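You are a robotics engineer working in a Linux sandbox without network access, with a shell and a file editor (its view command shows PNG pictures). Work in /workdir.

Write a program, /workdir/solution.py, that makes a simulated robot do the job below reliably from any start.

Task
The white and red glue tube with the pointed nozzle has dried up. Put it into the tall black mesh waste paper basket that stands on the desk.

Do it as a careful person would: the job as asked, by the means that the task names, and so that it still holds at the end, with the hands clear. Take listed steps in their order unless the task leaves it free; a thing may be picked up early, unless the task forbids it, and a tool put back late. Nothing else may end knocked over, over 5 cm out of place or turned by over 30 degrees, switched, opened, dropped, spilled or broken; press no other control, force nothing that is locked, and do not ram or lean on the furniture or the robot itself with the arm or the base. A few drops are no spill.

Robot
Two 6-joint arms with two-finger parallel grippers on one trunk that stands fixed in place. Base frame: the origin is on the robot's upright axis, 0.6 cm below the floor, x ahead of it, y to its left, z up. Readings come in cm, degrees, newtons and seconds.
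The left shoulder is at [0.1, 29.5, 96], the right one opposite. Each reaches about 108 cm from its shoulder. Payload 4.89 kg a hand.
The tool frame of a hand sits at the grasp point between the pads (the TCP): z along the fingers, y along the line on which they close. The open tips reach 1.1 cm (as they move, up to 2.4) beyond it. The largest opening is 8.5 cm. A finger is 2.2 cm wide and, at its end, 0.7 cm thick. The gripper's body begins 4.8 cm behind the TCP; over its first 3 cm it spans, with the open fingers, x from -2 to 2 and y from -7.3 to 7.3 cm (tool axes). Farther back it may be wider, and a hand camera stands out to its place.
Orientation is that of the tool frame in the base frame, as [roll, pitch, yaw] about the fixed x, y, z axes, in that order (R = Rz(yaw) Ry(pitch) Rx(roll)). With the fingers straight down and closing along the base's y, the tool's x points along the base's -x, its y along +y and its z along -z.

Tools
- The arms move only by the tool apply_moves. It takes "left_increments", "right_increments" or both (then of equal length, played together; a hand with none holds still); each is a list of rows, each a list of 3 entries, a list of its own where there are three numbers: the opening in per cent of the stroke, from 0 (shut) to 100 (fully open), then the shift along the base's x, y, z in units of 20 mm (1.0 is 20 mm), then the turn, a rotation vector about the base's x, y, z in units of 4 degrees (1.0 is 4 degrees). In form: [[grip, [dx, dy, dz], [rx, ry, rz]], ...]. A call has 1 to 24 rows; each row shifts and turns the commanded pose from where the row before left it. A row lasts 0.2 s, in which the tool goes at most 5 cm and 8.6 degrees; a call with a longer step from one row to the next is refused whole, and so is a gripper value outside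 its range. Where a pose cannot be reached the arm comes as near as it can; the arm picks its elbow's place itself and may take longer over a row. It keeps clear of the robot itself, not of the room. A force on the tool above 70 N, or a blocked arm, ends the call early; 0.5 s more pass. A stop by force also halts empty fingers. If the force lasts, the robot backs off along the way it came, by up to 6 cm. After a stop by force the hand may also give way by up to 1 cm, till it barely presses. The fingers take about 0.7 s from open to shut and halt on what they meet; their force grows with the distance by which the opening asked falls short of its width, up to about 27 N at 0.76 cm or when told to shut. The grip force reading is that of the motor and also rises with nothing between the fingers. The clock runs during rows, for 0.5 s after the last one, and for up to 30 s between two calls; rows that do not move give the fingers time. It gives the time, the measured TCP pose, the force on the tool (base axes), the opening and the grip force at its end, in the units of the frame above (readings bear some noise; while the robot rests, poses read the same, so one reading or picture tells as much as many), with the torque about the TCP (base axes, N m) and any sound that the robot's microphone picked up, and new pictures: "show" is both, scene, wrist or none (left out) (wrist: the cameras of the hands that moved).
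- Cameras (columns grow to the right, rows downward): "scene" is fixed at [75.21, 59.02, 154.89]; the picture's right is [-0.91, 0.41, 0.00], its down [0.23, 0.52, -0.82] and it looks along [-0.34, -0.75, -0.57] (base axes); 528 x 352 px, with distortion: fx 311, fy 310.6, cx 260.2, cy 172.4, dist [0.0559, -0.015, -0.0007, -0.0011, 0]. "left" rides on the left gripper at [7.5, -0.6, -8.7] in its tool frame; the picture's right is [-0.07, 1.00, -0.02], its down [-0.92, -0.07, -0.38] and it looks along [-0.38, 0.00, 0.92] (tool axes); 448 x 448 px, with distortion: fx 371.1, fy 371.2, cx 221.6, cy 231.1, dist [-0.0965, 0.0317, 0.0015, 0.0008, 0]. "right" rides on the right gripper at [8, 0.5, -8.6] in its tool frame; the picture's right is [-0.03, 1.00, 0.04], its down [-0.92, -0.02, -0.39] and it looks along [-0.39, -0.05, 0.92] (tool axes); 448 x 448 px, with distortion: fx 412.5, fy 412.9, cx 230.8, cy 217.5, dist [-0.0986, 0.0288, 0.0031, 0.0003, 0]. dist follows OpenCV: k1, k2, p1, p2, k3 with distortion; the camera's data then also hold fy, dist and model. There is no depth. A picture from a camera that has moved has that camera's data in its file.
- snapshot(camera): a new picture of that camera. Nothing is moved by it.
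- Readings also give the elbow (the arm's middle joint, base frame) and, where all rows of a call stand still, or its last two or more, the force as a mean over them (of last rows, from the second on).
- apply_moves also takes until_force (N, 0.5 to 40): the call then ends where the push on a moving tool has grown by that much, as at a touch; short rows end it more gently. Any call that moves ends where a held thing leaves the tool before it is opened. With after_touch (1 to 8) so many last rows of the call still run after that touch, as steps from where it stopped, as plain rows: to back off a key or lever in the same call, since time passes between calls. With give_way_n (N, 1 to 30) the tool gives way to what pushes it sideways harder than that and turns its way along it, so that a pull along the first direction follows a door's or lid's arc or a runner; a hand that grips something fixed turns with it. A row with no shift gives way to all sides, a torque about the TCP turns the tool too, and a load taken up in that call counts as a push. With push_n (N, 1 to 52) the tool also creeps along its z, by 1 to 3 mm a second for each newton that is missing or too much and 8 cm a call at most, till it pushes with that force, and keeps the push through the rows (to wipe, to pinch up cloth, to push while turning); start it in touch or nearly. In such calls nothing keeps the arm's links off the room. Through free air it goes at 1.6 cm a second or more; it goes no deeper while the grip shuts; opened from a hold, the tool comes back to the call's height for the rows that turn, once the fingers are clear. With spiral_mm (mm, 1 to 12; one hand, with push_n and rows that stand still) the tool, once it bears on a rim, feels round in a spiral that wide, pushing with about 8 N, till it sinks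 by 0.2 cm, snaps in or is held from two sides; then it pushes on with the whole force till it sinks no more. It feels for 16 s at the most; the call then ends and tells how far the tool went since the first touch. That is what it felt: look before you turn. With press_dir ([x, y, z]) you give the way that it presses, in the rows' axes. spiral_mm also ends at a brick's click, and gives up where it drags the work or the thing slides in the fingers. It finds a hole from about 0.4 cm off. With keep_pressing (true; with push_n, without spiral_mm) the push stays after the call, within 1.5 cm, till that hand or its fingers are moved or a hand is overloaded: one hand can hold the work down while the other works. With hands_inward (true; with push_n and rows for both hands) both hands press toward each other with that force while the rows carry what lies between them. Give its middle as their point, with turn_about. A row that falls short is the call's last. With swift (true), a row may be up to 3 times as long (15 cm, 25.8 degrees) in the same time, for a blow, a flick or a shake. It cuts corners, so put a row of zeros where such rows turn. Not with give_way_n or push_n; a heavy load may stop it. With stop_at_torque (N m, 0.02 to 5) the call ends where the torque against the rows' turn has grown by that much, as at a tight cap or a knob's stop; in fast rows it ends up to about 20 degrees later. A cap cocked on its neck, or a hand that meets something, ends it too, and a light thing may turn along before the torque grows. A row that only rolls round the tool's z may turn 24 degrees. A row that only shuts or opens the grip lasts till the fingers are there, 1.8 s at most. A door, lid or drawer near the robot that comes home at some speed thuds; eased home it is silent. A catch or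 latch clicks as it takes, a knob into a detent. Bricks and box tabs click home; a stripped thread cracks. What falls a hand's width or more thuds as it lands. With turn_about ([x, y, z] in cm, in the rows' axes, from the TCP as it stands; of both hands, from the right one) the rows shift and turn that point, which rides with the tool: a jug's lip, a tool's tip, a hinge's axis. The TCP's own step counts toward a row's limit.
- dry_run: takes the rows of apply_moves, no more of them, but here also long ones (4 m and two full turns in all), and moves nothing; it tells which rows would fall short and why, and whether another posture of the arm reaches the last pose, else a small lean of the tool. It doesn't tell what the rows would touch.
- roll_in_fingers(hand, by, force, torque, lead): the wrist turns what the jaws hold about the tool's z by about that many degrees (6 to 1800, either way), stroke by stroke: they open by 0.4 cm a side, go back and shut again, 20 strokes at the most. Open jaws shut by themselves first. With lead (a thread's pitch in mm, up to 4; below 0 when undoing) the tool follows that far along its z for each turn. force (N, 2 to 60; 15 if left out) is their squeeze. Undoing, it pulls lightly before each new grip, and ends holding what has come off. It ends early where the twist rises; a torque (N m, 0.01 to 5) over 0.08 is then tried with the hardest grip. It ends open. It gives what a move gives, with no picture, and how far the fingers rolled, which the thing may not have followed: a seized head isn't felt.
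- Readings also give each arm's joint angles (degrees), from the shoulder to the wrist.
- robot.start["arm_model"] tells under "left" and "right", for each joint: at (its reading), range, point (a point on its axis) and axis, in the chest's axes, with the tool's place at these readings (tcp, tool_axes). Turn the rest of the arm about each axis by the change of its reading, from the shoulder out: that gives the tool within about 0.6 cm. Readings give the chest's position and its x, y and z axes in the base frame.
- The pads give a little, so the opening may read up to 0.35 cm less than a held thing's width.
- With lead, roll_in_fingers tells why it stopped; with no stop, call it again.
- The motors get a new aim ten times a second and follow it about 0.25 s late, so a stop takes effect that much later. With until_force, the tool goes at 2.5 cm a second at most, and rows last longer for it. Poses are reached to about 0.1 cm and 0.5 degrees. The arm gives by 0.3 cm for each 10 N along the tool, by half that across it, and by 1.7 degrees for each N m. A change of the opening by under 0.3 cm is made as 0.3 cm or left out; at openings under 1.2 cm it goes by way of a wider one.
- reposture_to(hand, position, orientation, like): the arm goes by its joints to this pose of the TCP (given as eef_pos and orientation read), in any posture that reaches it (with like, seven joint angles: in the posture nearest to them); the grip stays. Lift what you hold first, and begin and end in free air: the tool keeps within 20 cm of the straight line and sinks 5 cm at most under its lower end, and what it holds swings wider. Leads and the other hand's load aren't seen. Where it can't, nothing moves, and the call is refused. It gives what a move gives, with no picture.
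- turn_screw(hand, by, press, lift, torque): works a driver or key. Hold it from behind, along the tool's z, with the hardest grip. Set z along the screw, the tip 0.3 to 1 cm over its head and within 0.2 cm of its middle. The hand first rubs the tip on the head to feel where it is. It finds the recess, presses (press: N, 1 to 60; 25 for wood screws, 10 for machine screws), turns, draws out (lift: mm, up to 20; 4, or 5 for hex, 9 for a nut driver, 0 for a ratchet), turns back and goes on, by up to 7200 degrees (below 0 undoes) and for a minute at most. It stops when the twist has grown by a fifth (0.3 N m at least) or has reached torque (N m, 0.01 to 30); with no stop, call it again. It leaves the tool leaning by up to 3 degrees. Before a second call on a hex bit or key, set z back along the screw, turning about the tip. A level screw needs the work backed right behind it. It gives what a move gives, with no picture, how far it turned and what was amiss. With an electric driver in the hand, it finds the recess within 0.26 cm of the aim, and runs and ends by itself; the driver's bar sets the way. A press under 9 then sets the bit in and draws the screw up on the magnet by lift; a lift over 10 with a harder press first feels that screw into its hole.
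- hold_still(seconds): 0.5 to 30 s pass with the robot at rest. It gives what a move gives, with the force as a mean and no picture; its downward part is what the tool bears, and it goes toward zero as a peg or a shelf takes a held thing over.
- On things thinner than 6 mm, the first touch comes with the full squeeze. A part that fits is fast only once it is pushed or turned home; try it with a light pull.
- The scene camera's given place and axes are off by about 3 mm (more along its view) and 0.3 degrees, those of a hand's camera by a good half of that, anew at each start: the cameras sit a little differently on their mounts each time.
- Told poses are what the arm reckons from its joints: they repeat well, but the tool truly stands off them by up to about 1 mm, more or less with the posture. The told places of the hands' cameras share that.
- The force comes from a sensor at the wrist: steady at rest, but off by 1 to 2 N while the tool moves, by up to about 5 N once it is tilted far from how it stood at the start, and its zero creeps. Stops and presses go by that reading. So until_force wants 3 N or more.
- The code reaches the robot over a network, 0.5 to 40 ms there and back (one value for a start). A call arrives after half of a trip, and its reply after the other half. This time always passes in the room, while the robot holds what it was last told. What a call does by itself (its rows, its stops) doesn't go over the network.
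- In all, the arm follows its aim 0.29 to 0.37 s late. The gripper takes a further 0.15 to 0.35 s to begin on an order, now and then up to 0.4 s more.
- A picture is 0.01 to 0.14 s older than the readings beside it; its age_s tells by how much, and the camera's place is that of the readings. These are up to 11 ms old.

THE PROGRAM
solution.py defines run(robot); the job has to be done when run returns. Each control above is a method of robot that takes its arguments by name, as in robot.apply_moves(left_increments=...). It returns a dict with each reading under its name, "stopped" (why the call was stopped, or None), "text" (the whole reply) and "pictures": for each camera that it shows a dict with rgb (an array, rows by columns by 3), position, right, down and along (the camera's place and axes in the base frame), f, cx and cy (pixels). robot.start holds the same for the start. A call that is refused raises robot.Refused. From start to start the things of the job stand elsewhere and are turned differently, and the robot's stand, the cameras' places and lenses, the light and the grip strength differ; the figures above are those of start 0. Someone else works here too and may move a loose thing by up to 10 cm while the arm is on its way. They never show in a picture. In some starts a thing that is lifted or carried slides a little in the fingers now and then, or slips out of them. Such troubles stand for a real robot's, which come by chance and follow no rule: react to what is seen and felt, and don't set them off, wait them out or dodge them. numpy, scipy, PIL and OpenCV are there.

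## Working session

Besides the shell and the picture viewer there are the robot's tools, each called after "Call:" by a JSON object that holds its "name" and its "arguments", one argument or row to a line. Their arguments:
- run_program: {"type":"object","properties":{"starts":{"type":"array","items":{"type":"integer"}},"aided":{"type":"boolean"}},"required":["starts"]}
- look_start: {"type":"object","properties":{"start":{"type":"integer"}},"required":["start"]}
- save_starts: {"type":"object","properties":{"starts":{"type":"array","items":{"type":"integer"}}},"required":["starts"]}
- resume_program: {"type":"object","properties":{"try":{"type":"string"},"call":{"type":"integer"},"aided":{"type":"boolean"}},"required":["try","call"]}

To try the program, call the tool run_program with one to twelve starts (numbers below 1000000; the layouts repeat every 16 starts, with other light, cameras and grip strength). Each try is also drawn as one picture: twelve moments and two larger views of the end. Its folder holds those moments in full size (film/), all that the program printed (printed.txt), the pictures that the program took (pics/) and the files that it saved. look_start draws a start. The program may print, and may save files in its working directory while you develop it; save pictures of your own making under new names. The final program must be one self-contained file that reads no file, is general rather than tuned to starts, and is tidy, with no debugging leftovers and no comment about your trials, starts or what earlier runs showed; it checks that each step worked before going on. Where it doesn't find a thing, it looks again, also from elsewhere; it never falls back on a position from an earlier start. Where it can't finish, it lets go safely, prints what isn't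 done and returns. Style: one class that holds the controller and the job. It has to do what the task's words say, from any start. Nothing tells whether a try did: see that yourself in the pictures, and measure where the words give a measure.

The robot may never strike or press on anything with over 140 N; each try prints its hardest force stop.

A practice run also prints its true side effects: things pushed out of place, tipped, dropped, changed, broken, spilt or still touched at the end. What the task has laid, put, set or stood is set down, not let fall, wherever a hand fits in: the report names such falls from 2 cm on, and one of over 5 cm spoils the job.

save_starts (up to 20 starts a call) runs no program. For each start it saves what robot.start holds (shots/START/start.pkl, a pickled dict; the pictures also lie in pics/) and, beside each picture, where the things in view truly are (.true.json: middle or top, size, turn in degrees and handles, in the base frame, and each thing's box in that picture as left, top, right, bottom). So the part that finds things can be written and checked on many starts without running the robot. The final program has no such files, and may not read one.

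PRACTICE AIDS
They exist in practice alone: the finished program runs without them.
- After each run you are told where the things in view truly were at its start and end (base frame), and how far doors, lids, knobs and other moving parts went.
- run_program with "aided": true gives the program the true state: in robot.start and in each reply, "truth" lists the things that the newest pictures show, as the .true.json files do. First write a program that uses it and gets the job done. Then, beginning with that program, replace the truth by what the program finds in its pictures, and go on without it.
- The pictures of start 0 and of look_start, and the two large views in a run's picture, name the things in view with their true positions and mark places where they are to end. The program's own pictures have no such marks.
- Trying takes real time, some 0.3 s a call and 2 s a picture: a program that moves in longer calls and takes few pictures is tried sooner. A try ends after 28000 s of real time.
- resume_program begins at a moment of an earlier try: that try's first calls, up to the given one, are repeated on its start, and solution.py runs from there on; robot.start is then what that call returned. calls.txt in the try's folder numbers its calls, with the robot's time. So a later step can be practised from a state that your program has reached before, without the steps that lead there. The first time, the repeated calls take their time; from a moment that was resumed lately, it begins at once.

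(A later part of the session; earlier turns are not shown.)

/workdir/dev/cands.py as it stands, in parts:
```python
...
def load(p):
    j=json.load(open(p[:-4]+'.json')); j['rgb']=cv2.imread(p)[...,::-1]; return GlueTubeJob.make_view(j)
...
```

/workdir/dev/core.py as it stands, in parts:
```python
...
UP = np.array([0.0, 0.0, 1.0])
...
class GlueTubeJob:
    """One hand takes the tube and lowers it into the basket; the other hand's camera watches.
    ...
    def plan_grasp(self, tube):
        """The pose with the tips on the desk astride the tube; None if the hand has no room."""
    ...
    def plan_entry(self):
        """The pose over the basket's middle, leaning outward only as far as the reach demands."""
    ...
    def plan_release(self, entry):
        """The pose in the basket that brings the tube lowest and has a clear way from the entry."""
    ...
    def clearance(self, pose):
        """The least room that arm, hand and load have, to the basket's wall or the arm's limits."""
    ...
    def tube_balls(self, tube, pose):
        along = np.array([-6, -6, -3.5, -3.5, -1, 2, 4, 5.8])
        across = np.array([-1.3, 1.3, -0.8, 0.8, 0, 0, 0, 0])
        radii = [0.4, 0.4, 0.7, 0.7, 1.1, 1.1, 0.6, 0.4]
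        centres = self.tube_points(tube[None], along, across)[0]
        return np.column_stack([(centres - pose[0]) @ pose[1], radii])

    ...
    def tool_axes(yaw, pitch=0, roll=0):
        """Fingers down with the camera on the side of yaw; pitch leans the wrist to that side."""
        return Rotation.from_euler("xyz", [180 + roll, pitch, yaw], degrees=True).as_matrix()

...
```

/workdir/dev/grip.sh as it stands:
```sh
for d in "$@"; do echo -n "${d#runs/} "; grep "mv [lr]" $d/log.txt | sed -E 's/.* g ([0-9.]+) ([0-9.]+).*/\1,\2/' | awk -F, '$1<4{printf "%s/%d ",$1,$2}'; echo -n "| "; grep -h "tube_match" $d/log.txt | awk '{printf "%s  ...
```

Call:
{"name": "run_program", "arguments": {
  "starts": [220,221,222,223,300,301,302,303,314,315,319,313]
}}

```text
start 220: the program ran to its end; ended at 48 s after 27 calls; force stops 0; side effects: none; picture: runs/020_start220/film.png
truly, at the start (base frame, cm): glue tube middle [53.1, 10.6, 76.5], turned -35.0 degrees; waste paper basket middle [52.1, -22.3, 91.0], turned -177.0 degrees
truly, at the end (base frame, cm): glue tube middle [50.4, -20.3, 76.9], turned 14.0 degrees; waste paper basket middle [52.1, -22.3, 91.0], turned -177.0 degrees; pink braided ring middle [66.1, 1.9, 76.1]
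truly, parts that move: red test button slides from 0 (shut) to 2 (open) mm: -0 at the start, -0 to -0 on the way, -0 at the end; pad minus key slides from 0 (shut) to 2 (open) mm: -0 at the start, -0 to -0 on the way, -0 at the end; pad star key slides from 0 (shut) to 2 (open) mm: -0 at the start, -0 to -0 on the way, -0 at the end; pad plus key slides from 0 (shut) to 2 (open) mm: -0 at the start, -0 to -0 on the way, -0 at the end; pad 9 key slides from 0 (shut) to 2 (open) mm: -0 at the start, -0 to -0 on the way, -0 at the end; pad slash key slides from 0 (shut) to 2 (open) mm: -0 at the start, -0 to -0 on the way, -0 at the end; pad 6 key slides from 0 (shut) to 2 (open) mm: -0 at the start, -0 to -0 on the way, -0 at the end; pad Enter key slides from 0 (shut) to 2 (open) mm: -0 at the start, -0 to -0 on the way, -0 at the end
tube [52.73 10.8  55.5   0.99]
release ([ 49.05 -19.04  87.85] R[175.  14. -65.]) gap 6.5
tube [ 50.47 -20.34 103.2    0.99]
Done: the glue tube lies in the waste paper basket.

start 221: the program ran to its end; ended at 49 s after 28 calls; force stops 0; side effects: none; picture: runs/020_start221/film.png
truly, at the start (base frame, cm): glue tube middle [41.5, 26.6, 76.1], turned 177.0 degrees; waste paper basket middle [49.2, -12.8, 89.2], turned -94.0 degrees
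truly, at the end (base frame, cm): glue tube middle [49.7, -12.4, 76.5], turned 41.0 degrees; waste paper basket middle [49.2, -12.8, 89.2], turned -94.0 degrees; pink braided ring middle [66.1, 8.0, 75.7]
truly, parts that move: red test button slides from 0 (shut) to 2 (open) mm: -0 at the start, -0 to -0 on the way, -0 at the end; Pause key slides from 0 (shut) to 2 (open) mm: -0 at the start, -0 to -0 on the way, -0 at the end; pad minus key slides from 0 (shut) to 2 (open) mm: -0 at the start, -0 to -0 on the way, -0 at the end; Scr key slides from 0 (shut) to 2 (open) mm: -0 at the start, -0 to -0 on the way, -0 at the end; pad star key slides from 0 (shut) to 2 (open) mm: -0 at the start, -0 to -0 on the way, -0 at the end; pad slash key slides from 0 (shut) to 2 (open) mm: -0 at the start, -0 to -0 on the way, -0 at the end; Num key slides from 0 (shut) to 2 (open) mm: -0 at the start, -0 to -0 on the way, -0 at the end; Prt key slides from 0 (shut) to 2 (open) mm: -0 at the start, -0 to -0 on the way, -0 at the end
tube [ 41.3   26.34 267.6    0.98]
release ([ 48.34 -12.33  84.54] R[180. -20. 139.]) gap 3.7
tube [ 49.43 -12.24 130.3    0.97]
Done: the glue tube lies in the waste paper basket.

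start 222: the program ran to its end; ended at 48 s after 27 calls; force stops 0; side effects: none; picture: runs/020_start222/film.png
truly, at the start (base frame, cm): glue tube middle [42.0, 25.7, 76.8], turned 95.0 degrees; waste paper basket middle [51.5, -23.9, 90.6], turned -177.0 degrees
truly, at the end (base frame, cm): glue tube middle [49.8, -22.7, 77.2], turned 34.0 degrees; waste paper basket middle [51.5, -23.9, 90.6], turned -177.0 degrees; pink braided ring middle [64.7, -1.8, 76.3]; red test button middle [72.1, 17.8, 77.9], slid to -0.0 (shut 0.0, open 0.2)
truly, parts that move: red test button slides from 0 (shut) to 2 (open) mm: -0 at the start, -0 to -0 on the way, -0 at the end; Pause key slides from 0 (shut) to 2 (open) mm: -0 at the start, -0 to -0 on the way, -0 at the end; Scr key slides from 0 (shut) to 2 (open) mm: -0 at the start, -0 to -0 on the way, -0 at the end; pad star key slides from 0 (shut) to 2 (open) mm: -0 at the start, -0 to -0 on the way, -0 at the end; pad slash key slides from 0 (shut) to 2 (open) mm: -0 at the start, -0 to -0 on the way, -0 at the end; pad minus key slides from 0 (shut) to 2 (open) mm: -0 at the start, -0 to -0 on the way, -0 at the end; Prt key slides from 0 (shut) to 2 (open) mm: -0 at the start, -0 to -0 on the way, -0 at the end; Num key slides from 0 (shut) to 2 (open) mm: -0 at the start, -0 to -0 on the way, -0 at the end
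tube [ 41.37  25.73 185.3    1.05]
release ([ 49.2  -21.59  86.79] R[180. -25. 134.]) gap 4.5
tube [ 49.55 -22.33 123.8    1.06]
Done: the glue tube lies in the waste paper basket.

start 223: the program ran to its end; ended at 51 s after 27 calls; force stops 0; side effects: none; picture: runs/020_start223/film.png
truly, at the start (base frame, cm): glue tube middle [49.6, 0.2, 76.1], turned -95.0 degrees; waste paper basket middle [54.1, -24.8, 90.5], turned 176.0 degrees
truly, at the end (base frame, cm): glue tube middle [50.8, -24.0, 76.5], turned 37.0 degrees; waste paper basket middle [54.1, -24.8, 90.5], turned 176.0 degrees; pink braided ring middle [68.9, -2.8, 75.7]
truly, parts that move: red test button slides from 0 (shut) to 2 (open) mm: -0 at the start, -0 to -0 on the way, -0 at the end; pad minus key slides from 0 (shut) to 2 (open) mm: -0 at the start, -0 to -0 on the way, -0 at the end; pad star key slides from 0 (shut) to 2 (open) mm: -0 at the start, -0 to -0 on the way, -0 at the end; pad plus key slides from 0 (shut) to 2 (open) mm: -0 at the start, -0 to -0 on the way, -0 at the end; pad slash key slides from 0 (shut) to 2 (open) mm: -0 at the start, -0 to -0 on the way, -0 at the end; pad 9 key slides from 0 (shut) to 2 (open) mm: -0 at the start, -0 to -0 on the way, -0 at the end; pad 8 key slides from 0 (shut) to 2 (open) mm: -0 at the start, -0 to -0 on the way, -0 at the end; Num key slides from 0 (shut) to 2 (open) mm: -0 at the start, -0 to -0 on the way, -0 at the end
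tube [49.82  0.1  -5.8   1.03]
release ([ 51.68 -22.05  86.99] R[175.  14. -65.]) gap 6.7
tube [ 50.77 -23.72 126.5    1.03]
Done: the glue tube lies in the waste paper basket.

start 300: the program ran to its end; ended at 49 s after 27 calls; force stops 0; side effects: none; picture: runs/020_start300/film.png
truly, at the start (base frame, cm): glue tube middle [53.2, 10.7, 76.5], turned -35.0 degrees; waste paper basket middle [52.1, -22.3, 91.0], turned -177.0 degrees
truly, at the end (base frame, cm): glue tube middle [50.2, -20.6, 76.9], turned 16.0 degrees; waste paper basket middle [52.1, -22.3, 91.0], turned -177.0 degrees; pink braided ring middle [66.1, 1.9, 76.1]
truly, parts that move: red test button slides from 0 (shut) to 2 (open) mm: -0 at the start, -0 to -0 on the way, -0 at the end; pad minus key slides from 0 (shut) to 2 (open) mm: -0 at the start, -0 to -0 on the way, -0 at the end; pad star key slides from 0 (shut) to 2 (open) mm: -0 at the start, -0 to -0 on the way, -0 at the end; pad plus key slides from 0 (shut) to 2 (open) mm: -0 at the start, -0 to -0 on the way, -0 at the end; pad 9 key slides from 0 (shut) to 2 (open) mm: -0 at the start, -0 to -0 on the way, -0 at the end; pad slash key slides from 0 (shut) to 2 (open) mm: -0 at the start, -0 to -0 on the way, -0 at the end; pad 6 key slides from 0 (shut) to 2 (open) mm: -0 at the start, -0 to -0 on the way, -0 at the end; pad Enter key slides from 0 (shut) to 2 (open) mm: -0 at the start, -0 to -0 on the way, -0 at the end
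tube [52.87 11.04 55.5   0.99]
release ([ 49.06 -19.46  87.45] R[175.  14. -65.]) gap 6.5
tube [ 50.18 -20.36 105.6    0.99]
Done: the glue tube lies in the waste paper basket.

start 301: the program ran to its end; ended at 49 s after 27 calls; force stops 0; side effects: none; picture: runs/020_start301/film.png
truly, at the start (base frame, cm): glue tube middle [41.5, 26.6, 76.1], turned 177.0 degrees; waste paper basket middle [49.2, -12.8, 89.2], turned -94.0 degrees
truly, at the end (base frame, cm): glue tube middle [48.6, -12.1, 76.5], turned 44.0 degrees; waste paper basket middle [49.2, -12.8, 89.2], turned -94.0 degrees; pink braided ring middle [66.1, 8.0, 75.7]; red test button middle [71.2, 28.2, 77.3], slid to -0.0 (shut 0.0, open 0.2)
truly, parts that move: red test button slides from 0 (shut) to 2 (open) mm: -0 at the start, -0 to -0 on the way, -0 at the end; Pause key slides from 0 (shut) to 2 (open) mm: -0 at the start, -0 to -0 on the way, -0 at the end; pad minus key slides from 0 (shut) to 2 (open) mm: -0 at the start, -0 to -0 on the way, -0 at the end; pad star key slides from 0 (shut) to 2 (open) mm: -0 at the start, -0 to -0 on the way, -0 at the end; Scr key slides from 0 (shut) to 2 (open) mm: -0 at the start, -0 to -0 on the way, -0 at the end; pad slash key slides from 0 (shut) to 2 (open) mm: -0 at the start, -0 to -0 on the way, -0 at the end; Num key slides from 0 (shut) to 2 (open) mm: -0 at the start, -0 to -0 on the way, -0 at the end; Prt key slides from 0 (shut) to 2 (open) mm: -0 at the start, -0 to -0 on the way, -0 at the end
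tube [ 41.29  26.45 267.5    0.96]
release ([ 47.63 -11.36  84.86] R[180. -20. 139.]) gap 4.0
tube [ 48.45 -11.84 134.1    0.97]
Done: the glue tube lies in the waste paper basket.

start 302: the program ran to its end; ended at 49 s after 28 calls; force stops 0; side effects: none; picture: runs/020_start302/film.png
truly, at the start (base frame, cm): glue tube middle [41.7, 28.2, 76.8], turned 97.0 degrees; waste paper basket middle [51.1, -23.9, 90.6], turned -178.0 degrees
truly, at the end (base frame, cm): glue tube middle [48.3, -22.4, 77.2], turned 44.0 degrees; waste paper basket middle [51.1, -23.9, 90.6], turned -178.0 degrees; pink braided ring middle [64.7, -1.8, 76.3]
truly, parts that move: red test button slides from 0 (shut) to 2 (open) mm: -0 at the start, -0 to -0 on the way, -0 at the end; Pause key slides from 0 (shut) to 2 (open) mm: -0 at the start, -0 to -0 on the way, -0 at the end; Scr key slides from 0 (shut) to 2 (open) mm: -0 at the start, -0 to -0 on the way, -0 at the end; pad star key slides from 0 (shut) to 2 (open) mm: -0 at the start, -0 to -0 on the way, -0 at the end; pad slash key slides from 0 (shut) to 2 (open) mm: -0 at the start, -0 to -0 on the way, -0 at the end; pad minus key slides from 0 (shut) to 2 (open) mm: -0 at the start, -0 to -0 on the way, -0 at the end; Prt key slides from 0 (shut) to 2 (open) mm: -0 at the start, -0 to -0 on the way, -0 at the end; Num key slides from 0 (shut) to 2 (open) mm: -0 at the start, -0 to -0 on the way, -0 at the end
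tube [ 41.53  27.95 187.3    1.05]
release ([ 48.87 -21.51  86.48] R[180. -25. 134.]) gap 4.6
tube [ 48.31 -22.43 133.8    1.06]
Done: the glue tube lies in the waste paper basket.

start 303: the program ran to its end; ended at 49 s after 27 calls; force stops 0; side effects: none; picture: runs/020_start303/film.png
truly, at the start (base frame, cm): glue tube middle [49.7, 0.2, 76.1], turned -96.0 degrees; waste paper basket middle [54.1, -24.8, 90.5], turned 176.0 degrees
truly, at the end (base frame, cm): glue tube middle [53.6, -23.6, 76.5], turned 16.0 degrees; waste paper basket middle [54.1, -24.8, 90.5], turned 176.0 degrees; pink braided ring middle [68.9, -2.8, 75.7]
truly, parts that move: red test button slides from 0 (shut) to 2 (open) mm: -0 at the start, -0 to -0 on the way, -0 at the end; pad minus key slides from 0 (shut) to 2 (open) mm: -0 at the start, -0 to -0 on the way, -0 at the end; pad star key slides from 0 (shut) to 2 (open) mm: -0 at the start, -0 to -0 on the way, -0 at the end; pad plus key slides from 0 (shut) to 2 (open) mm: -0 at the start, -0 to -0 on the way, -0 at the end; pad slash key slides from 0 (shut) to 2 (open) mm: -0 at the start, -0 to -0 on the way, -0 at the end; pad 9 key slides from 0 (shut) to 2 (open) mm: -0 at the start, -0 to -0 on the way, -0 at the end; pad 8 key slides from 0 (shut) to 2 (open) mm: -0 at the start, -0 to -0 on the way, -0 at the end; Num key slides from 0 (shut) to 2 (open) mm: -0 at the start, -0 to -0 on the way, -0 at the end
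tube [ 49.47   0.05 355.1    1.05]
release ([ 51.94 -22.83  88.36] R[177.   9. -65.]) gap 8.1
tube [ 53.62 -23.32 106.     0.99]
Done: the glue tube lies in the waste paper basket.

start 314: the program ran to its end; ended at 49 s after 27 calls; force stops 0; side effects: none; picture: runs/020_start314/film.png
truly, at the start (base frame, cm): glue tube middle [44.1, 11.3, 76.6], turned -14.0 degrees; waste paper basket middle [54.2, -14.7, 90.1], turned -99.0 degrees
truly, at the end (base frame, cm): glue tube middle [50.3, -13.1, 77.0], turned 39.0 degrees; waste paper basket middle [54.2, -14.7, 90.1], turned -99.0 degrees; pink braided ring middle [72.4, 12.1, 76.1]
truly, parts that move: red test button slides from 0 (shut) to 2 (open) mm: -0 at the start, -0 to -0 on the way, -0 at the end; pad minus key slides from 0 (shut) to 2 (open) mm: -0 at the start, -0 to -0 on the way, -0 at the end; pad star key slides from 0 (shut) to 2 (open) mm: -0 at the start, -0 to -0 on the way, -0 at the end; Pause key slides from 0 (shut) to 2 (open) mm: -0 at the start, -0 to -0 on the way, -0 at the end; Scr key slides from 0 (shut) to 2 (open) mm: -0 at the start, -0 to -0 on the way, -0 at the end; Prt key slides from 0 (shut) to 2 (open) mm: -0 at the start, -0 to -0 on the way, -0 at the end; pad slash key slides from 0 (shut) to 2 (open) mm: -0 at the start, -0 to -0 on the way, -0 at the end; Num key slides from 0 (shut) to 2 (open) mm: -0 at the start, -0 to -0 on the way, -0 at the end
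tube [44.07 11.56 75.6   1.05]
release ([ 51.26 -12.04  85.9 ] R[171.  23. -61.]) gap 3.3
tube [ 50.13 -12.96 129.1    1.06]
Done: the glue tube lies in the waste paper basket.

start 315: the program ran to its end; ended at 50 s after 28 calls; force stops 0; side effects: none; picture: runs/020_start315/film.png
truly, at the start (base frame, cm): glue tube middle [50.5, 6.7, 77.7], turned -96.0 degrees; waste paper basket middle [52.4, -16.0, 91.8], turned -91.0 degrees
truly, at the end (base frame, cm): glue tube middle [51.4, -15.2, 78.6], turned 18.0 degrees; waste paper basket middle [52.4, -16.0, 91.8], turned -91.0 degrees; pink braided ring middle [70.5, 1.3, 77.2]
truly, parts that move: red test button slides from 0 (shut) to 2 (open) mm: -0 at the start, -0 to -0 on the way, -0 at the end; pad minus key slides from 0 (shut) to 2 (open) mm: -0 at the start, -0 to -0 on the way, -0 at the end; pad star key slides from 0 (shut) to 2 (open) mm: -0 at the start, -0 to -0 on the way, -0 at the end; pad plus key slides from 0 (shut) to 2 (open) mm: -0 at the start, -0 to -0 on the way, -0 at the end; pad 9 key slides from 0 (shut) to 2 (open) mm: -0 at the start, -0 to -0 on the way, -0 at the end; pad slash key slides from 0 (shut) to 2 (open) mm: -0 at the start, -0 to -0 on the way, -0 at the end; pad 6 key slides from 0 (shut) to 2 (open) mm: -0 at the start, -0 to -0 on the way, -0 at the end; pad 8 key slides from 0 (shut) to 2 (open) mm: -0 at the start, -0 to -0 on the way, -0 at the end
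tube [ 50.4    6.43 353.6    1.06]
release ([ 50.05 -14.06  89.43] R[177.   9. -61.]) gap 7.3
tube [ 50.75 -14.77 116.4    1.01]
Done: the glue tube lies in the waste paper basket.

start 319: the program ran to its end; ended at 48 s after 27 calls; force stops 0; side effects: none; picture: runs/020_start319/film.png
truly, at the start (base frame, cm): glue tube middle [49.7, 0.2, 76.1], turned -95.0 degrees; waste paper basket middle [54.1, -24.8, 90.5], turned 176.0 degrees
truly, at the end (base frame, cm): glue tube middle [53.1, -24.3, 76.5], turned 20.0 degrees; waste paper basket middle [54.1, -24.8, 90.5], turned 176.0 degrees; pink braided ring middle [68.9, -2.8, 75.7]
truly, parts that move: red test button slides from 0 (shut) to 2 (open) mm: -0 at the start, -0 to -0 on the way, -0 at the end; pad minus key slides from 0 (shut) to 2 (open) mm: -0 at the start, -0 to -0 on the way, -0 at the end; pad star key slides from 0 (shut) to 2 (open) mm: -0 at the start, -0 to -0 on the way, -0 at the end; pad plus key slides from 0 (shut) to 2 (open) mm: -0 at the start, -0 to -0 on the way, -0 at the end; pad slash key slides from 0 (shut) to 2 (open) mm: -0 at the start, -0 to -0 on the way, -0 at the end; pad 9 key slides from 0 (shut) to 2 (open) mm: -0 at the start, -0 to -0 on the way, -0 at the end; pad 8 key slides from 0 (shut) to 2 (open) mm: -0 at the start, -0 to -0 on the way, -0 at the end; Num key slides from 0 (shut) to 2 (open) mm: -0 at the start, -0 to -0 on the way, -0 at the end
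tube [49.44  0.34 -5.6   1.07]
release ([ 52.   -22.61  87.45] R[178.   5. -65.]) gap 8.3
tube [ 52.97 -24.18 110.3    1.02]
Done: the glue tube lies in the waste paper basket.

start 313: the program ran to its end; ended at 48 s after 27 calls; force stops 0; side effects: none; picture: runs/020_start313/film.png
truly, at the start (base frame, cm): glue tube middle [61.0, 10.7, 77.1], turned 5.0 degrees; waste paper basket middle [54.1, -23.1, 91.1], turned 68.0 degrees
truly, at the end (base frame, cm): glue tube middle [54.0, -22.3, 77.5], turned 40.0 degrees; waste paper basket middle [54.1, -23.1, 91.1], turned 68.0 degrees; pink braided ring middle [72.1, 6.2, 76.6]
truly, parts that move: red test button slides from 0 (shut) to 2 (open) mm: -0 at the start, -0 to -0 on the way, -0 at the end; pad minus key slides from 0 (shut) to 2 (open) mm: -0 at the start, -0 to -0 on the way, -0 at the end; pad star key slides from 0 (shut) to 2 (open) mm: -0 at the start, -0 to -0 on the way, -0 at the end; pad plus key slides from 0 (shut) to 2 (open) mm: -0 at the start, -0 to -0 on the way, -0 at the end; pad 9 key slides from 0 (shut) to 2 (open) mm: -0 at the start, -0 to -0 on the way, -0 at the end; pad slash key slides from 0 (shut) to 2 (open) mm: -0 at the start, -0 to -0 on the way, -0 at the end; pad 6 key slides from 0 (shut) to 2 (open) mm: -0 at the start, -0 to -0 on the way, -0 at the end; pad Enter key slides from 0 (shut) to 2 (open) mm: -0 at the start, -0 to -0 on the way, -0 at the end
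tube [60.94 10.92 95.8   1.03]
release ([ 53.27 -22.35  87.3 ] R[180. -20. 136.]) gap 5.5
tube [ 53.91 -22.38 129.7    1.03]
Done: the glue tube lies in the waste paper basket.
```

```bash
cd /workdir && sh dev/grip.sh runs/020_*; cat > dev/tp5.py <<'E'
import sys,pickle,json,time,numpy as np
from core import *
np.set_printoptions(precision=1,suppress=True,linewidth=200)
E=lambda R:Rotation.from_matrix(R).as_euler('xyz',degrees=True).round()
for s in range(16):
    d=pickle.load(open(f'shots/{s}/start.pkl','rb'))
    T={t['name']:t for c in ('scene','left','right') for t in json.load(open(f'shots/{s}/pics/000_{c}.true.json'))['things']}
    g,b=T['glue tube'],T['waste paper basket']
    v=GlueTubeJob(SimpleNamespace(start=d)); v.basket=np.array(b['centre'][:2]+[b['foot_top_z'][1],b['size'][0]/2]); v.desk=b['foot_top_z'][0]
    t0=np.array(g['centre'][:2]+[g['yaw']+90,g['size'][1]/12.5])
    p=v.plan_grasp(t0); out=[]
    for flip in (0,180):
        v.load=None
        R=v.tool_axes(t0[2]+flip); c=v.clearance((p[0],R))
        v.load=v.tube_balls(t0,(p[0]+.35*UP,R)); e=v.plan_entry(); r=v.plan_release(e)
        out.append('yaw %4d clear %5.1f gap %.1f'%(E(R)[2],c,r[0][2]+np.min(v.load[:,:3]@r[1][2]-v.load[:,3])-v.desk-.5))
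    print(s,'H %.1f'%(v.basket[2]-v.desk),'R %.1f'%v.basket[3],out)
E
python dev/tp5.py
```

```text
020_start220 2.32/10 2.2/21 2.2/20 2.17/20 2.17/20 2.17/19 2.17/19 | 1.00 1.00 | 0.99 0.96 | thud 0
020_start221 2.21/6 2.13/12 2.08/24 2.08/24 2.08/24 2.03/23 2.03/23 2.03/23 | 1.00 1.00 | 0.96 0.97 | thud 0
020_start222 2.41/7 2.24/23 2.24/23 2.24/23 2.24/23 2.24/23 2.24/23 | 1.00 0.96 | 0.97 0.96 | thud 0
020_start223 2.27/13 2.16/29 2.16/28 2.16/28 2.16/28 2.16/29 2.16/28 | 1.00 1.00 | 0.98 0.87 | thud 0
020_start300 2.23/12 2.15/28 2.15/27 2.15/27 2.15/27 2.15/27 2.15/28 | 1.00 1.00 | 0.98 0.95 | thud 0
020_start301 2.21/8 2.08/18 2.08/18 2.08/18 2.08/18 2.08/18 2.08/18 | 1.00 1.00 | 0.97 0.94 | thud 0
020_start302 2.38/11 2.24/31 2.24/30 2.24/30 2.24/29 2.24/29 2.21/28 2.21/27 | 1.00 0.99 | 0.97 0.97 | thud 0
020_start303 2.24/15 2.04/36 2.04/35 2.04/36 2.04/36 2.04/35 2.04/36 | 1.00 1.00 | 0.98 0.95 | thud 0
020_start313 2.36/8 2.24/18 2.24/18 2.24/17 2.24/18 2.24/17 2.24/18 | 1.00 0.99 | 0.98 0.96 | thud 0
020_start314 2.38/16 2.27/37 2.27/36 2.27/36 2.27/36 2.27/36 2.27/35 | 1.00 1.00 | 0.99 0.97 | thud 0
020_start315 2.36/14 2.24/40 2.24/40 2.24/40 2.24/40 2.24/40 2.24/40 | 1.00 1.00 | 0.97 0.00 0.91 | thud 0
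020_start319 2.28/10 2.16/25 2.16/26 2.16/25 2.16/25 2.16/25 2.16/25 | 1.00 1.00 | 0.95 0.97 | thud 0
0 H 30.8 R 12.9 ['yaw  -53 clear   9.1 gap 6.0', 'yaw  127 clear   9.5 gap 6.6']
1 H 28.3 R 12.3 ['yaw -148 clear   9.5 gap 4.3', 'yaw   32 clear   9.5 gap 4.8']
2 H 28.5 R 12.3 ['yaw   99 clear  10.1 gap 4.5', 'yaw  -81 clear   6.2 gap 4.5']
3 H 30.1 R 13.6 ['yaw -125 clear  13.5 gap 5.5', 'yaw   55 clear  16.7 gap 5.5']
4 H 30.8 R 13.2 ['yaw  124 clear  17.9 gap 6.6', 'yaw  -56 clear  14.6 gap 6.6']
5 H 28.0 R 13.0 ['yaw  109 clear  15.1 gap 3.9', 'yaw  -71 clear  11.5 gap 3.5']
6 H 28.0 R 12.3 ['yaw  -92 clear   9.8 gap 4.0', 'yaw   88 clear  14.2 gap 5.0']
7 H 27.5 R 12.4 ['yaw  -38 clear   9.4 gap 3.3', 'yaw  142 clear  10.7 gap 4.4']
8 H 30.3 R 12.8 ['yaw  -33 clear   7.0 gap 6.2', 'yaw  147 clear   8.4 gap 6.2']
9 H 29.6 R 13.1 ['yaw   95 clear  17.4 gap 5.4', 'yaw  -85 clear  13.6 gap 5.4']
10 H 28.5 R 13.5 ['yaw   92 clear  11.2 gap 4.2', 'yaw  -88 clear   7.6 gap 4.2']
11 H 29.8 R 12.1 ['yaw   -6 clear   5.3 gap 5.5', 'yaw  174 clear   5.3 gap 7.8']
12 H 30.4 R 12.9 ['yaw   55 clear  16.0 gap 5.7', 'yaw -125 clear  13.5 gap 5.7']
13 H 27.6 R 13.0 ['yaw  -93 clear  16.7 gap 3.5', 'yaw   87 clear  20.8 gap 4.0']
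14 H 29.2 R 13.8 ['yaw -175 clear  31.5 gap 4.4', 'yaw    5 clear  -1.0 gap 4.4']
15 H 30.2 R 12.3 ['yaw   -5 clear   7.6 gap 6.0', 'yaw  175 clear   7.6 gap 7.1']
```

Call:
{"name": "run_program", "arguments": {
  "starts": [40816,73121,15538,902211,66020,381125,520006,7719,250008,614409,88890,131323]
}}

```text
start 40816: the program ran to its end; ended at 52 s after 28 calls; force stops 0; side effects: none; picture: runs/021_start40816/film.png
truly, at the start (base frame, cm): glue tube middle [52.7, 14.2, 77.3], turned -143.0 degrees; waste paper basket middle [49.9, -14.2, 92.0], turned -31.0 degrees
truly, at the end (base frame, cm): glue tube middle [47.3, -13.4, 77.8], turned 83.0 degrees; waste paper basket middle [49.9, -14.2, 92.0], turned -31.0 degrees
truly, parts that move: red test button slides from 0 (shut) to 2 (open) mm: -0 at the start, -0 to -0 on the way, -0 at the end; pad minus key slides from 0 (shut) to 2 (open) mm: -0 at the start, -0 to -0 on the way, -0 at the end; pad star key slides from 0 (shut) to 2 (open) mm: -0 at the start, -0 to -0 on the way, -0 at the end; pad plus key slides from 0 (shut) to 2 (open) mm: -0 at the start, -0 to -0 on the way, -0 at the end; pad 9 key slides from 0 (shut) to 2 (open) mm: -0 at the start, -0 to -0 on the way, -0 at the end; pad slash key slides from 0 (shut) to 2 (open) mm: -0 at the start, -0 to -0 on the way, -0 at the end; pad 6 key slides from 0 (shut) to 2 (open) mm: -0 at the start, -0 to -0 on the way, -0 at the end; Pause key slides from 0 (shut) to 2 (open) mm: -0 at the start, -0 to -0 on the way, -0 at the end
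tube [ 52.73  13.66 307.9    1.03]
EVENT 20.4 [53.47, 13.04, 79.17] stopped in row 3 (left hand): the held thing left the tool; the commanded pose is now the measured one []
release ([ 46.81 -11.66  89.  ] R[-175.   14.  -21.]) gap 6.9
tube [ 47.31 -13.47 172.7    1.02]
Done: the glue tube lies in the waste paper basket.

start 73121: the program ran to its end; ended at 47 s after 27 calls; force stops 0; side effects: none; picture: runs/021_start73121/film.png
truly, at the start (base frame, cm): glue tube middle [50.4, 18.3, 76.3], turned 122.0 degrees; waste paper basket middle [51.3, -9.5, 89.8], turned 178.0 degrees
truly, at the end (base frame, cm): glue tube middle [49.8, -9.8, 76.7], turned 55.0 degrees; waste paper basket middle [51.3, -9.5, 89.8], turned 178.0 degrees; pink braided ring middle [71.2, 8.0, 75.9]
truly, parts that move: red test button slides from 0 (shut) to 2 (open) mm: -0 at the start, -0 to -0 on the way, -0 at the end; pad minus key slides from 0 (shut) to 2 (open) mm: -0 at the start, -0 to -0 on the way, -0 at the end; pad star key slides from 0 (shut) to 2 (open) mm: -0 at the start, -0 to -0 on the way, -0 at the end; pad plus key slides from 0 (shut) to 2 (open) mm: -0 at the start, -0 to -0 on the way, -0 at the end; Pause key slides from 0 (shut) to 2 (open) mm: -0 at the start, -0 to -0 on the way, -0 at the end; pad slash key slides from 0 (shut) to 2 (open) mm: -0 at the start, -0 to -0 on the way, -0 at the end; Scr key slides from 0 (shut) to 2 (open) mm: -0 at the start, -0 to -0 on the way, -0 at the end; Num key slides from 0 (shut) to 2 (open) mm: -0 at the start, -0 to -0 on the way, -0 at the end
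tube [ 50.09  18.21 212.     0.94]
release ([49.74 -7.96 85.71] R[180. -20. 143.]) gap 4.4
tube [ 49.63  -9.76 145.2    0.92]
Done: the glue tube lies in the waste paper basket.

start 15538: the program ran to its end; ended at 47 s after 28 calls; force stops 0; side effects: none; picture: runs/021_start15538/film.png
truly, at the start (base frame, cm): glue tube middle [45.2, 16.6, 75.9], turned 9.0 degrees; waste paper basket middle [47.0, -10.1, 89.4], turned 109.0 degrees
truly, at the end (base frame, cm): glue tube middle [45.4, -10.1, 76.3], turned 62.0 degrees; waste paper basket middle [47.0, -10.1, 89.4], turned 109.0 degrees; pink braided ring middle [65.8, 13.1, 75.4]
truly, parts that move: red test button slides from 0 (shut) to 2 (open) mm: -0 at the start, -0 to -0 on the way, -0 at the end; pad minus key slides from 0 (shut) to 2 (open) mm: -0 at the start, -0 to -0 on the way, -0 at the end; pad star key slides from 0 (shut) to 2 (open) mm: -0 at the start, -0 to -0 on the way, -0 at the end; pad plus key slides from 0 (shut) to 2 (open) mm: -0 at the start, -0 to -0 on the way, -0 at the end; pad 9 key slides from 0 (shut) to 2 (open) mm: -0 at the start, -0 to -0 on the way, -0 at the end; pad slash key slides from 0 (shut) to 2 (open) mm: -0 at the start, -0 to -0 on the way, -0 at the end; pad 6 key slides from 0 (shut) to 2 (open) mm: -0 at the start, -0 to -0 on the way, -0 at the end; pad 8 key slides from 0 (shut) to 2 (open) mm: -0 at the start, -0 to -0 on the way, -0 at the end
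tube [45.11 16.47 99.5   0.94]
release ([45.41 -8.67 85.05] R[180. -20. 140.]) gap 4.4
tube [ 45.27 -11.17 152.     0.98]
Done: the glue tube lies in the waste paper basket.

start 902211: the program ran to its end; ended at 50 s after 29 calls; force stops 0; side effects: none; picture: runs/021_start902211/film.png
truly, at the start (base frame, cm): glue tube middle [58.1, 16.3, 77.2], turned 145.0 degrees; waste paper basket middle [51.8, -19.7, 91.5], turned -27.0 degrees
truly, at the end (base frame, cm): glue tube middle [50.1, -18.3, 77.6], turned 45.0 degrees; waste paper basket middle [51.8, -19.7, 91.5], turned -27.0 degrees; pink braided ring middle [73.3, 4.8, 76.7]
truly, parts that move: red test button slides from 0 (shut) to 2 (open) mm: -0 at the start, -0 to -0 on the way, -0 at the end; pad minus key slides from 0 (shut) to 2 (open) mm: -0 at the start, -0 to -0 on the way, -0 at the end; pad star key slides from 0 (shut) to 2 (open) mm: -0 at the start, -0 to -0 on the way, -0 at the end; pad plus key slides from 0 (shut) to 2 (open) mm: -0 at the start, -0 to -0 on the way, -0 at the end; pad 9 key slides from 0 (shut) to 2 (open) mm: -0 at the start, -0 to -0 on the way, -0 at the end; pad slash key slides from 0 (shut) to 2 (open) mm: -0 at the start, -0 to -0 on the way, -0 at the end; pad 6 key slides from 0 (shut) to 2 (open) mm: -0 at the start, -0 to -0 on the way, -0 at the end; pad 8 key slides from 0 (shut) to 2 (open) mm: -0 at the start, -0 to -0 on the way, -0 at the end
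tube [ 58.03  16.11 234.8    0.97]
release ([ 49.59 -17.5   88.16] R[180. -25. 137.]) gap 5.7
tube [ 50.15 -18.25 135.     1.01]
Done: the glue tube lies in the waste paper basket.

start 66020: the program ran to its end; ended at 48 s after 27 calls; force stops 0; side effects: none; picture: runs/021_start66020/film.png
truly, at the start (base frame, cm): glue tube middle [51.8, 24.2, 76.1], turned 34.0 degrees; waste paper basket middle [56.5, -10.6, 90.7], turned 177.0 degrees
truly, at the end (base frame, cm): glue tube middle [58.1, -9.8, 76.5], turned -124.0 degrees; waste paper basket middle [56.5, -10.6, 90.7], turned 177.0 degrees; pink braided ring middle [71.5, 10.9, 75.6]
truly, parts that move: red test button slides from 0 (shut) to 2 (open) mm: -0 at the start, -0 to -0 on the way, -0 at the end; Pause key slides from 0 (shut) to 2 (open) mm: -0 at the start, -0 to -0 on the way, -0 at the end; Scr key slides from 0 (shut) to 2 (open) mm: -0 at the start, -0 to -0 on the way, -0 at the end; pad minus key slides from 0 (shut) to 2 (open) mm: -0 at the start, -0 to -0 on the way, -0 at the end; pad star key slides from 0 (shut) to 2 (open) mm: -0 at the start, -0 to -0 on the way, -0 at the end; pad slash key slides from 0 (shut) to 2 (open) mm: -0 at the start, -0 to -0 on the way, -0 at the end; Num key slides from 0 (shut) to 2 (open) mm: -0 at the start, -0 to -0 on the way, -0 at the end; Prt key slides from 0 (shut) to 2 (open) mm: -0 at the start, -0 to -0 on the way, -0 at the end
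tube [ 51.28  24.26 124.     1.  ]
release ([55.33 -9.94 87.76] R[180. -20. 144.]) gap 6.3
tube [ 57.68  -9.77 146.1    1.  ]
Done: the glue tube lies in the waste paper basket.

start 381125: the program ran to its end; ended at 50 s after 28 calls; force stops 0; side effects: none; picture: runs/021_start381125/film.png
truly, at the start (base frame, cm): glue tube middle [39.6, 13.3, 77.6], turned 19.0 degrees; waste paper basket middle [52.1, -16.5, 90.9], turned -77.0 degrees
truly, at the end (base frame, cm): glue tube middle [52.1, -16.2, 78.0], turned 46.0 degrees; waste paper basket middle [52.1, -16.5, 90.9], turned -77.0 degrees; pink braided ring middle [67.5, 2.9, 77.2]; battery tester middle [78.1, 19.8, 78.1], turned 87.0 degrees
truly, parts that move: red test button slides from 0 (shut) to 2 (open) mm: -0 at the start, -0 to -0 on the way, -0 at the end; Pause key slides from 0 (shut) to 2 (open) mm: -0 at the start, -0 to -0 on the way, -0 at the end; pad minus key slides from 0 (shut) to 2 (open) mm: -0 at the start, -0 to -0 on the way, -0 at the end; pad star key slides from 0 (shut) to 2 (open) mm: -0 at the start, -0 to -0 on the way, -0 at the end; pad slash key slides from 0 (shut) to 2 (open) mm: -0 at the start, -0 to -0 on the way, -0 at the end; Scr key slides from 0 (shut) to 2 (open) mm: -0 at the start, -0 to -0 on the way, -0 at the end; Num key slides from 0 (shut) to 2 (open) mm: -0 at the start, -0 to -0 on the way, -0 at the end; Prt key slides from 0 (shut) to 2 (open) mm: -0 at the start, -0 to -0 on the way, -0 at the end
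tube [ 39.5   13.52 108.6    0.94]
release ([ 51.65 -15.89  86.9 ] R[180. -20. 139.]) gap 3.8
tube [ 52.01 -16.01 136.2    0.94]
Done: the glue tube lies in the waste paper basket.

start 520006: the program ran to its end; ended at 48 s after 27 calls; force stops 0; side effects: none; picture: runs/021_start520006/film.png
truly, at the start (base frame, cm): glue tube middle [54.0, 27.1, 75.7], turned 178.0 degrees; waste paper basket middle [51.9, -5.9, 89.0], turned -88.0 degrees
truly, at the end (base frame, cm): glue tube middle [51.7, -5.0, 76.1], turned 56.0 degrees; waste paper basket middle [51.9, -5.9, 89.0], turned -88.0 degrees; pink braided ring middle [68.3, 10.1, 75.3]; red test button middle [74.4, 30.1, 76.9], slid to -0.0 (shut 0.0, open 0.2); boom lamp plug middle [70.2, 46.2, 80.5], turned 91.0 degrees; battery tester middle [78.8, 27.1, 76.3], turned 87.0 degrees
truly, parts that move: red test button slides from 0 (shut) to 2 (open) mm: -0 at the start, -0 to -0 on the way, -0 at the end; board holder jaw slides from 0 (shut) to 26 (open) mm: -0 at the start, -0 to -0 on the way, -0 at the end; pad minus key slides from 0 (shut) to 2 (open) mm: -0 at the start, -0 to -0 on the way, -0 at the end; pad plus key slides from 0 (shut) to 2 (open) mm: -0 at the start, -0 to -0 on the way, -0 at the end; pad star key slides from 0 (shut) to 2 (open) mm: -0 at the start, -0 to -0 on the way, -0 at the end; Pause key slides from 0 (shut) to 2 (open) mm: -0 at the start, -0 to -0 on the way, -0 at the end; pad slash key slides from 0 (shut) to 2 (open) mm: -0 at the start, -0 to -0 on the way, -0 at the end; Num key slides from 0 (shut) to 2 (open) mm: -0 at the start, -0 to -0 on the way, -0 at the end
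tube [ 53.84  26.98 268.     0.94]
release ([50.46 -4.58 84.81] R[180. -20. 146.]) gap 4.3
tube [ 51.58  -4.96 146.2    0.94]
Done: the glue tube lies in the waste paper basket.

start 7719: the program ran to its end; ended at 52 s after 28 calls; force stops 0; side effects: none; picture: runs/021_start7719/film.png
truly, at the start (base frame, cm): glue tube middle [41.5, 22.9, 77.2], turned -128.0 degrees; waste paper basket middle [49.1, -5.5, 90.2], turned 164.0 degrees
truly, at the end (base frame, cm): glue tube middle [47.5, -4.6, 77.6], turned 78.0 degrees; waste paper basket middle [49.1, -5.5, 90.2], turned 164.0 degrees; pink braided ring middle [65.8, 15.9, 76.8]
truly, parts that move: red test button slides from 0 (shut) to 2 (open) mm: -0 at the start, -0 to -0 on the way, -0 at the end; pad minus key slides from 0 (shut) to 2 (open) mm: -0 at the start, -0 to -0 on the way, -0 at the end; pad star key slides from 0 (shut) to 2 (open) mm: -0 at the start, -0 to -0 on the way, -0 at the end; pad plus key slides from 0 (shut) to 2 (open) mm: -0 at the start, -0 to -0 on the way, -0 at the end; pad 9 key slides from 0 (shut) to 2 (open) mm: -0 at the start, -0 to -0 on the way, -0 at the end; pad slash key slides from 0 (shut) to 2 (open) mm: -0 at the start, -0 to -0 on the way, -0 at the end; Pause key slides from 0 (shut) to 2 (open) mm: -0 at the start, -0 to -0 on the way, -0 at the end; Scr key slides from 0 (shut) to 2 (open) mm: -0 at the start, -0 to -0 on the way, -0 at the end
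tube [ 41.69  22.85 322.4    1.  ]
release ([46.47 -3.74 85.74] R[-177.    9.  -16.]) gap 4.8
tube [ 47.32  -4.64 168.6    1.  ]
Done: the glue tube lies in the waste paper basket.

start 250008: the program ran to its end; ended at 51 s after 27 calls; force stops 0; side effects: none; picture: runs/021_start250008/film.png
truly, at the start (base frame, cm): glue tube middle [53.0, 15.9, 77.4], turned -123.0 degrees; waste paper basket middle [54.4, -11.0, 91.8], turned 8.0 degrees
truly, at the end (base frame, cm): glue tube middle [51.6, -10.2, 77.8], turned 29.0 degrees; waste paper basket middle [54.4, -11.0, 91.8], turned 8.0 degrees; pink braided ring middle [63.8, 14.9, 77.0]; red test button middle [68.1, 35.3, 78.6], slid to -0.0 (shut 0.0, open 0.2); white charging lead middle [76.6, 9.7, 77.4]
truly, parts that move: red test button slides from 0 (shut) to 2 (open) mm: -0 at the start, -0 to -0 on the way, -0 at the end; pad minus key slides from 0 (shut) to 2 (open) mm: -0 at the start, -0 to -0 on the way, -0 at the end; pad star key slides from 0 (shut) to 2 (open) mm: -0 at the start, -0 to -0 on the way, -0 at the end; pad plus key slides from 0 (shut) to 2 (open) mm: -0 at the start, -0 to -0 on the way, -0 at the end; pad 9 key slides from 0 (shut) to 2 (open) mm: -0 at the start, -0 to -0 on the way, -0 at the end; pad slash key slides from 0 (shut) to 2 (open) mm: -0 at the start, -0 to -0 on the way, -0 at the end; pad 6 key slides from 0 (shut) to 2 (open) mm: -0 at the start, -0 to -0 on the way, -0 at the end; pad 8 key slides from 0 (shut) to 2 (open) mm: -0 at the start, -0 to -0 on the way, -0 at the end
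tube [ 53.22  15.77 327.1    0.97]
release ([51.33 -8.58 88.38] R[175.  14. -57.]) gap 6.7
tube [ 51.5  -10.14 118.6    0.97]
Done: the glue tube lies in the waste paper basket.

start 614409: the program ran to its end; ended at 49 s after 29 calls; force stops 0; side effects: none; picture: runs/021_start614409/film.png
truly, at the start (base frame, cm): glue tube middle [61.0, 10.7, 77.1], turned 5.0 degrees; waste paper basket middle [54.1, -23.1, 91.1], turned 68.0 degrees
truly, at the end (base frame, cm): glue tube middle [53.2, -24.8, 77.5], turned -140.0 degrees; waste paper basket middle [54.1, -23.1, 91.1], turned 68.0 degrees; pink braided ring middle [72.1, 6.2, 76.6]
truly, parts that move: red test button slides from 0 (shut) to 2 (open) mm: -0 at the start, -0 to -0 on the way, -0 at the end; pad minus key slides from 0 (shut) to 2 (open) mm: -0 at the start, -0 to -0 on the way, -0 at the end; pad star key slides from 0 (shut) to 2 (open) mm: -0 at the start, -0 to -0 on the way, -0 at the end; pad plus key slides from 0 (shut) to 2 (open) mm: -0 at the start, -0 to -0 on the way, -0 at the end; pad 9 key slides from 0 (shut) to 2 (open) mm: -0 at the start, -0 to -0 on the way, -0 at the end; pad slash key slides from 0 (shut) to 2 (open) mm: -0 at the start, -0 to -0 on the way, -0 at the end; pad 6 key slides from 0 (shut) to 2 (open) mm: -0 at the start, -0 to -0 on the way, -0 at the end; pad Enter key slides from 0 (shut) to 2 (open) mm: -0 at the start, -0 to -0 on the way, -0 at the end
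tube [61.01 10.85 95.3   1.03]
release ([ 53.57 -22.69  87.63] R[180. -20. 136.]) gap 5.4
tube [ 52.73 -25.68 131.3    1.05]
Done: the glue tube lies in the waste paper basket.

start 88890: the program ran to its end; ended at 47 s after 27 calls; force stops 0; side effects: none; picture: runs/021_start88890/film.png
truly, at the start (base frame, cm): glue tube middle [42.6, 11.7, 76.6], turned 2.0 degrees; waste paper basket middle [54.2, -14.7, 90.1], turned -99.0 degrees
truly, at the end (base frame, cm): glue tube middle [54.5, -14.3, 77.0], turned 52.0 degrees; waste paper basket middle [54.2, -14.7, 90.1], turned -99.0 degrees; pink braided ring middle [72.4, 12.1, 76.1]
truly, parts that move: red test button slides from 0 (shut) to 2 (open) mm: -0 at the start, -0 to -0 on the way, -0 at the end; pad minus key slides from 0 (shut) to 2 (open) mm: -0 at the start, -0 to -0 on the way, -0 at the end; Pause key slides from 0 (shut) to 2 (open) mm: -0 at the start, -0 to -0 on the way, -0 at the end; Scr key slides from 0 (shut) to 2 (open) mm: -0 at the start, -0 to -0 on the way, -0 at the end; Prt key slides from 0 (shut) to 2 (open) mm: -0 at the start, -0 to -0 on the way, -0 at the end; F12 key slides from 0 (shut) to 2 (open) mm: -0 at the start, -0 to -0 on the way, -0 at the end; pad slash key slides from 0 (shut) to 2 (open) mm: -0 at the start, -0 to -0 on the way, -0 at the end; pad star key slides from 0 (shut) to 2 (open) mm: -0 at the start, -0 to -0 on the way, -0 at the end
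tube [42.48 11.94 91.8   1.07]
release ([ 53.43 -13.98  86.1 ] R[180. -20. 141.]) gap 5.0
tube [ 54.42 -14.09 142.3    1.07]
Done: the glue tube lies in the waste paper basket.

start 131323: the program ran to its end; ended at 48 s after 27 calls; force stops 0; side effects: none; picture: runs/021_start131323/film.png
truly, at the start (base frame, cm): glue tube middle [50.5, 6.7, 77.7], turned -96.0 degrees; waste paper basket middle [52.4, -16.0, 91.8], turned -91.0 degrees
truly, at the end (base frame, cm): glue tube middle [51.6, -15.5, 78.1], turned 25.0 degrees; waste paper basket middle [52.4, -16.0, 91.8], turned -91.0 degrees; pink braided ring middle [70.5, 1.3, 77.2]; red test button middle [76.5, 21.4, 78.8], slid to -0.0 (shut 0.0, open 0.2)
truly, parts that move: red test button slides from 0 (shut) to 2 (open) mm: -0 at the start, -0 to -0 on the way, -0 at the end; pad minus key slides from 0 (shut) to 2 (open) mm: -0 at the start, -0 to -0 on the way, -0 at the end; pad star key slides from 0 (shut) to 2 (open) mm: -0 at the start, -0 to -0 on the way, -0 at the end; pad plus key slides from 0 (shut) to 2 (open) mm: -0 at the start, -0 to -0 on the way, -0 at the end; pad 9 key slides from 0 (shut) to 2 (open) mm: -0 at the start, -0 to -0 on the way, -0 at the end; pad slash key slides from 0 (shut) to 2 (open) mm: -0 at the start, -0 to -0 on the way, -0 at the end; pad 6 key slides from 0 (shut) to 2 (open) mm: -0 at the start, -0 to -0 on the way, -0 at the end; pad 8 key slides from 0 (shut) to 2 (open) mm: -0 at the start, -0 to -0 on the way, -0 at the end
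tube [ 50.86   6.89 353.6    1.07]
release ([ 50.02 -13.67  88.83] R[178.   5. -61.]) gap 8.3
tube [ 51.33 -15.26 114.7    1.07]
Done: the glue tube lies in the waste paper basket.
```

```bash
cd /workdir && sh dev/grip.sh runs/021_* | cut -c1-150; cat dev/sliptest.py; grep -h "left the tool" runs/016_*/log.txt | cut -c1-200
```

```text
021_start131323 2.39/6 2.29/18 2.29/18 2.29/18 2.29/18 2.29/18 2.29/18 | 1.00 1.00 | 0.98 0.94 | thud 0
021_start15538 2.11/10 2.0/28 2.0/29 2.0/28 2.0/28 2.0/29 2.0/28 | 1.00 1.00 | 0.99 0.33 0.92 | thud 0
021_start250008 2.21/11 2.11/20 2.11/20 2.11/20 2.11/20 2.11/20 2.08/19 | 1.00 1.00 | 0.92 0.93 | thud 0
021_start381125 2.11/9 2.09/17 1.99/27 1.99/26 1.99/27 1.99/26 1.99/26 1.99/27 | 1.00 1.00 | 0.97 0.93 | thud 0
021_start40816 2.24/5 2.05/25 2.05/24 2.05/26 2.05/25 2.05/25 2.05/25 | 1.00 1.00 | 0.97 0.95 | thud 0
021_start520006 2.11/12 1.99/28 1.99/28 1.99/28 1.99/27 1.96/27 1.96/27 | 1.00 1.00 | 0.98 0.95 | thud 0
021_start614409 2.92/0 1.91/15 1.83/43 1.83/43 1.83/43 1.83/43 1.83/42 1.83/42 | 1.00 1.00 | 0.99 0.00 0.94 | thud 0
021_start66020 2.24/8 2.11/22 2.11/22 2.11/22 2.11/22 2.11/23 2.11/22 | 1.00 1.00 | 0.97 0.95 | thud 0
021_start73121 2.07/16 1.83/32 1.83/31 1.83/31 1.83/31 1.83/32 1.83/31 | 1.00 1.00 | 0.98 0.96 | thud 0
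021_start7719 2.21/14 2.03/37 2.03/37 2.03/36 2.03/36 2.03/36 2.03/36 | 1.00 0.95 | 0.96 0.97 | thud 0
021_start88890 2.35/11 2.24/35 2.24/36 2.24/36 2.24/35 2.24/36 2.24/35 | 1.00 1.00 | 0.98 0.93 | thud 0
021_start902211 2.24/6 2.13/15 2.07/30 2.07/30 2.07/30 2.07/30 2.07/30 2.07/29 | 1.00 1.00 | 0.98 0.00 0.97 | thud 0

# test only: lose the tube at a chosen point of the carry, or misplace what the program believes
def run(robot):
    spy = _Spy(robot); j = GlueTubeJob(spy)
    kind = int(abs(robot.start['left_eef_pos'][0]) * 100 + .5) % 1000
    T = spy.T; key = (round(T['w']['centre'][0]), round(T['w']['centre'][1]))
    dist = CASES.get(key, 20); print('case', key, dist)
    real = j.travel; done = []
    def travel(goal, speed=FAST):
        if j.load is not None and not done and goal[0][2] > j.basket[2]:
            done.append(1)
            top = j.raised(j.pose(), j.basket[2] + OVER_RIM); j.move(top, CARRY)
            P = j.between(top, goal, np.linspace(0, 1, 60))
            j.move(min(P, key=lambda p: abs(np.linalg.norm(p[0][:2] - j.basket[:2]) - dist)), CARRY)
            o = j.opening['left']; j.grip(3.2); j.grip(o); return False
        return real(goal, speed)
    j.travel = travel
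    j.run()
CASES = {(50, -14): 14.5, (51, -10): 13.5, (51, -9): 13.5, (47, -10): 40, (52, -20): 15, (56, -11): 11, (57, -11): 11, (52, -16): 14}
```

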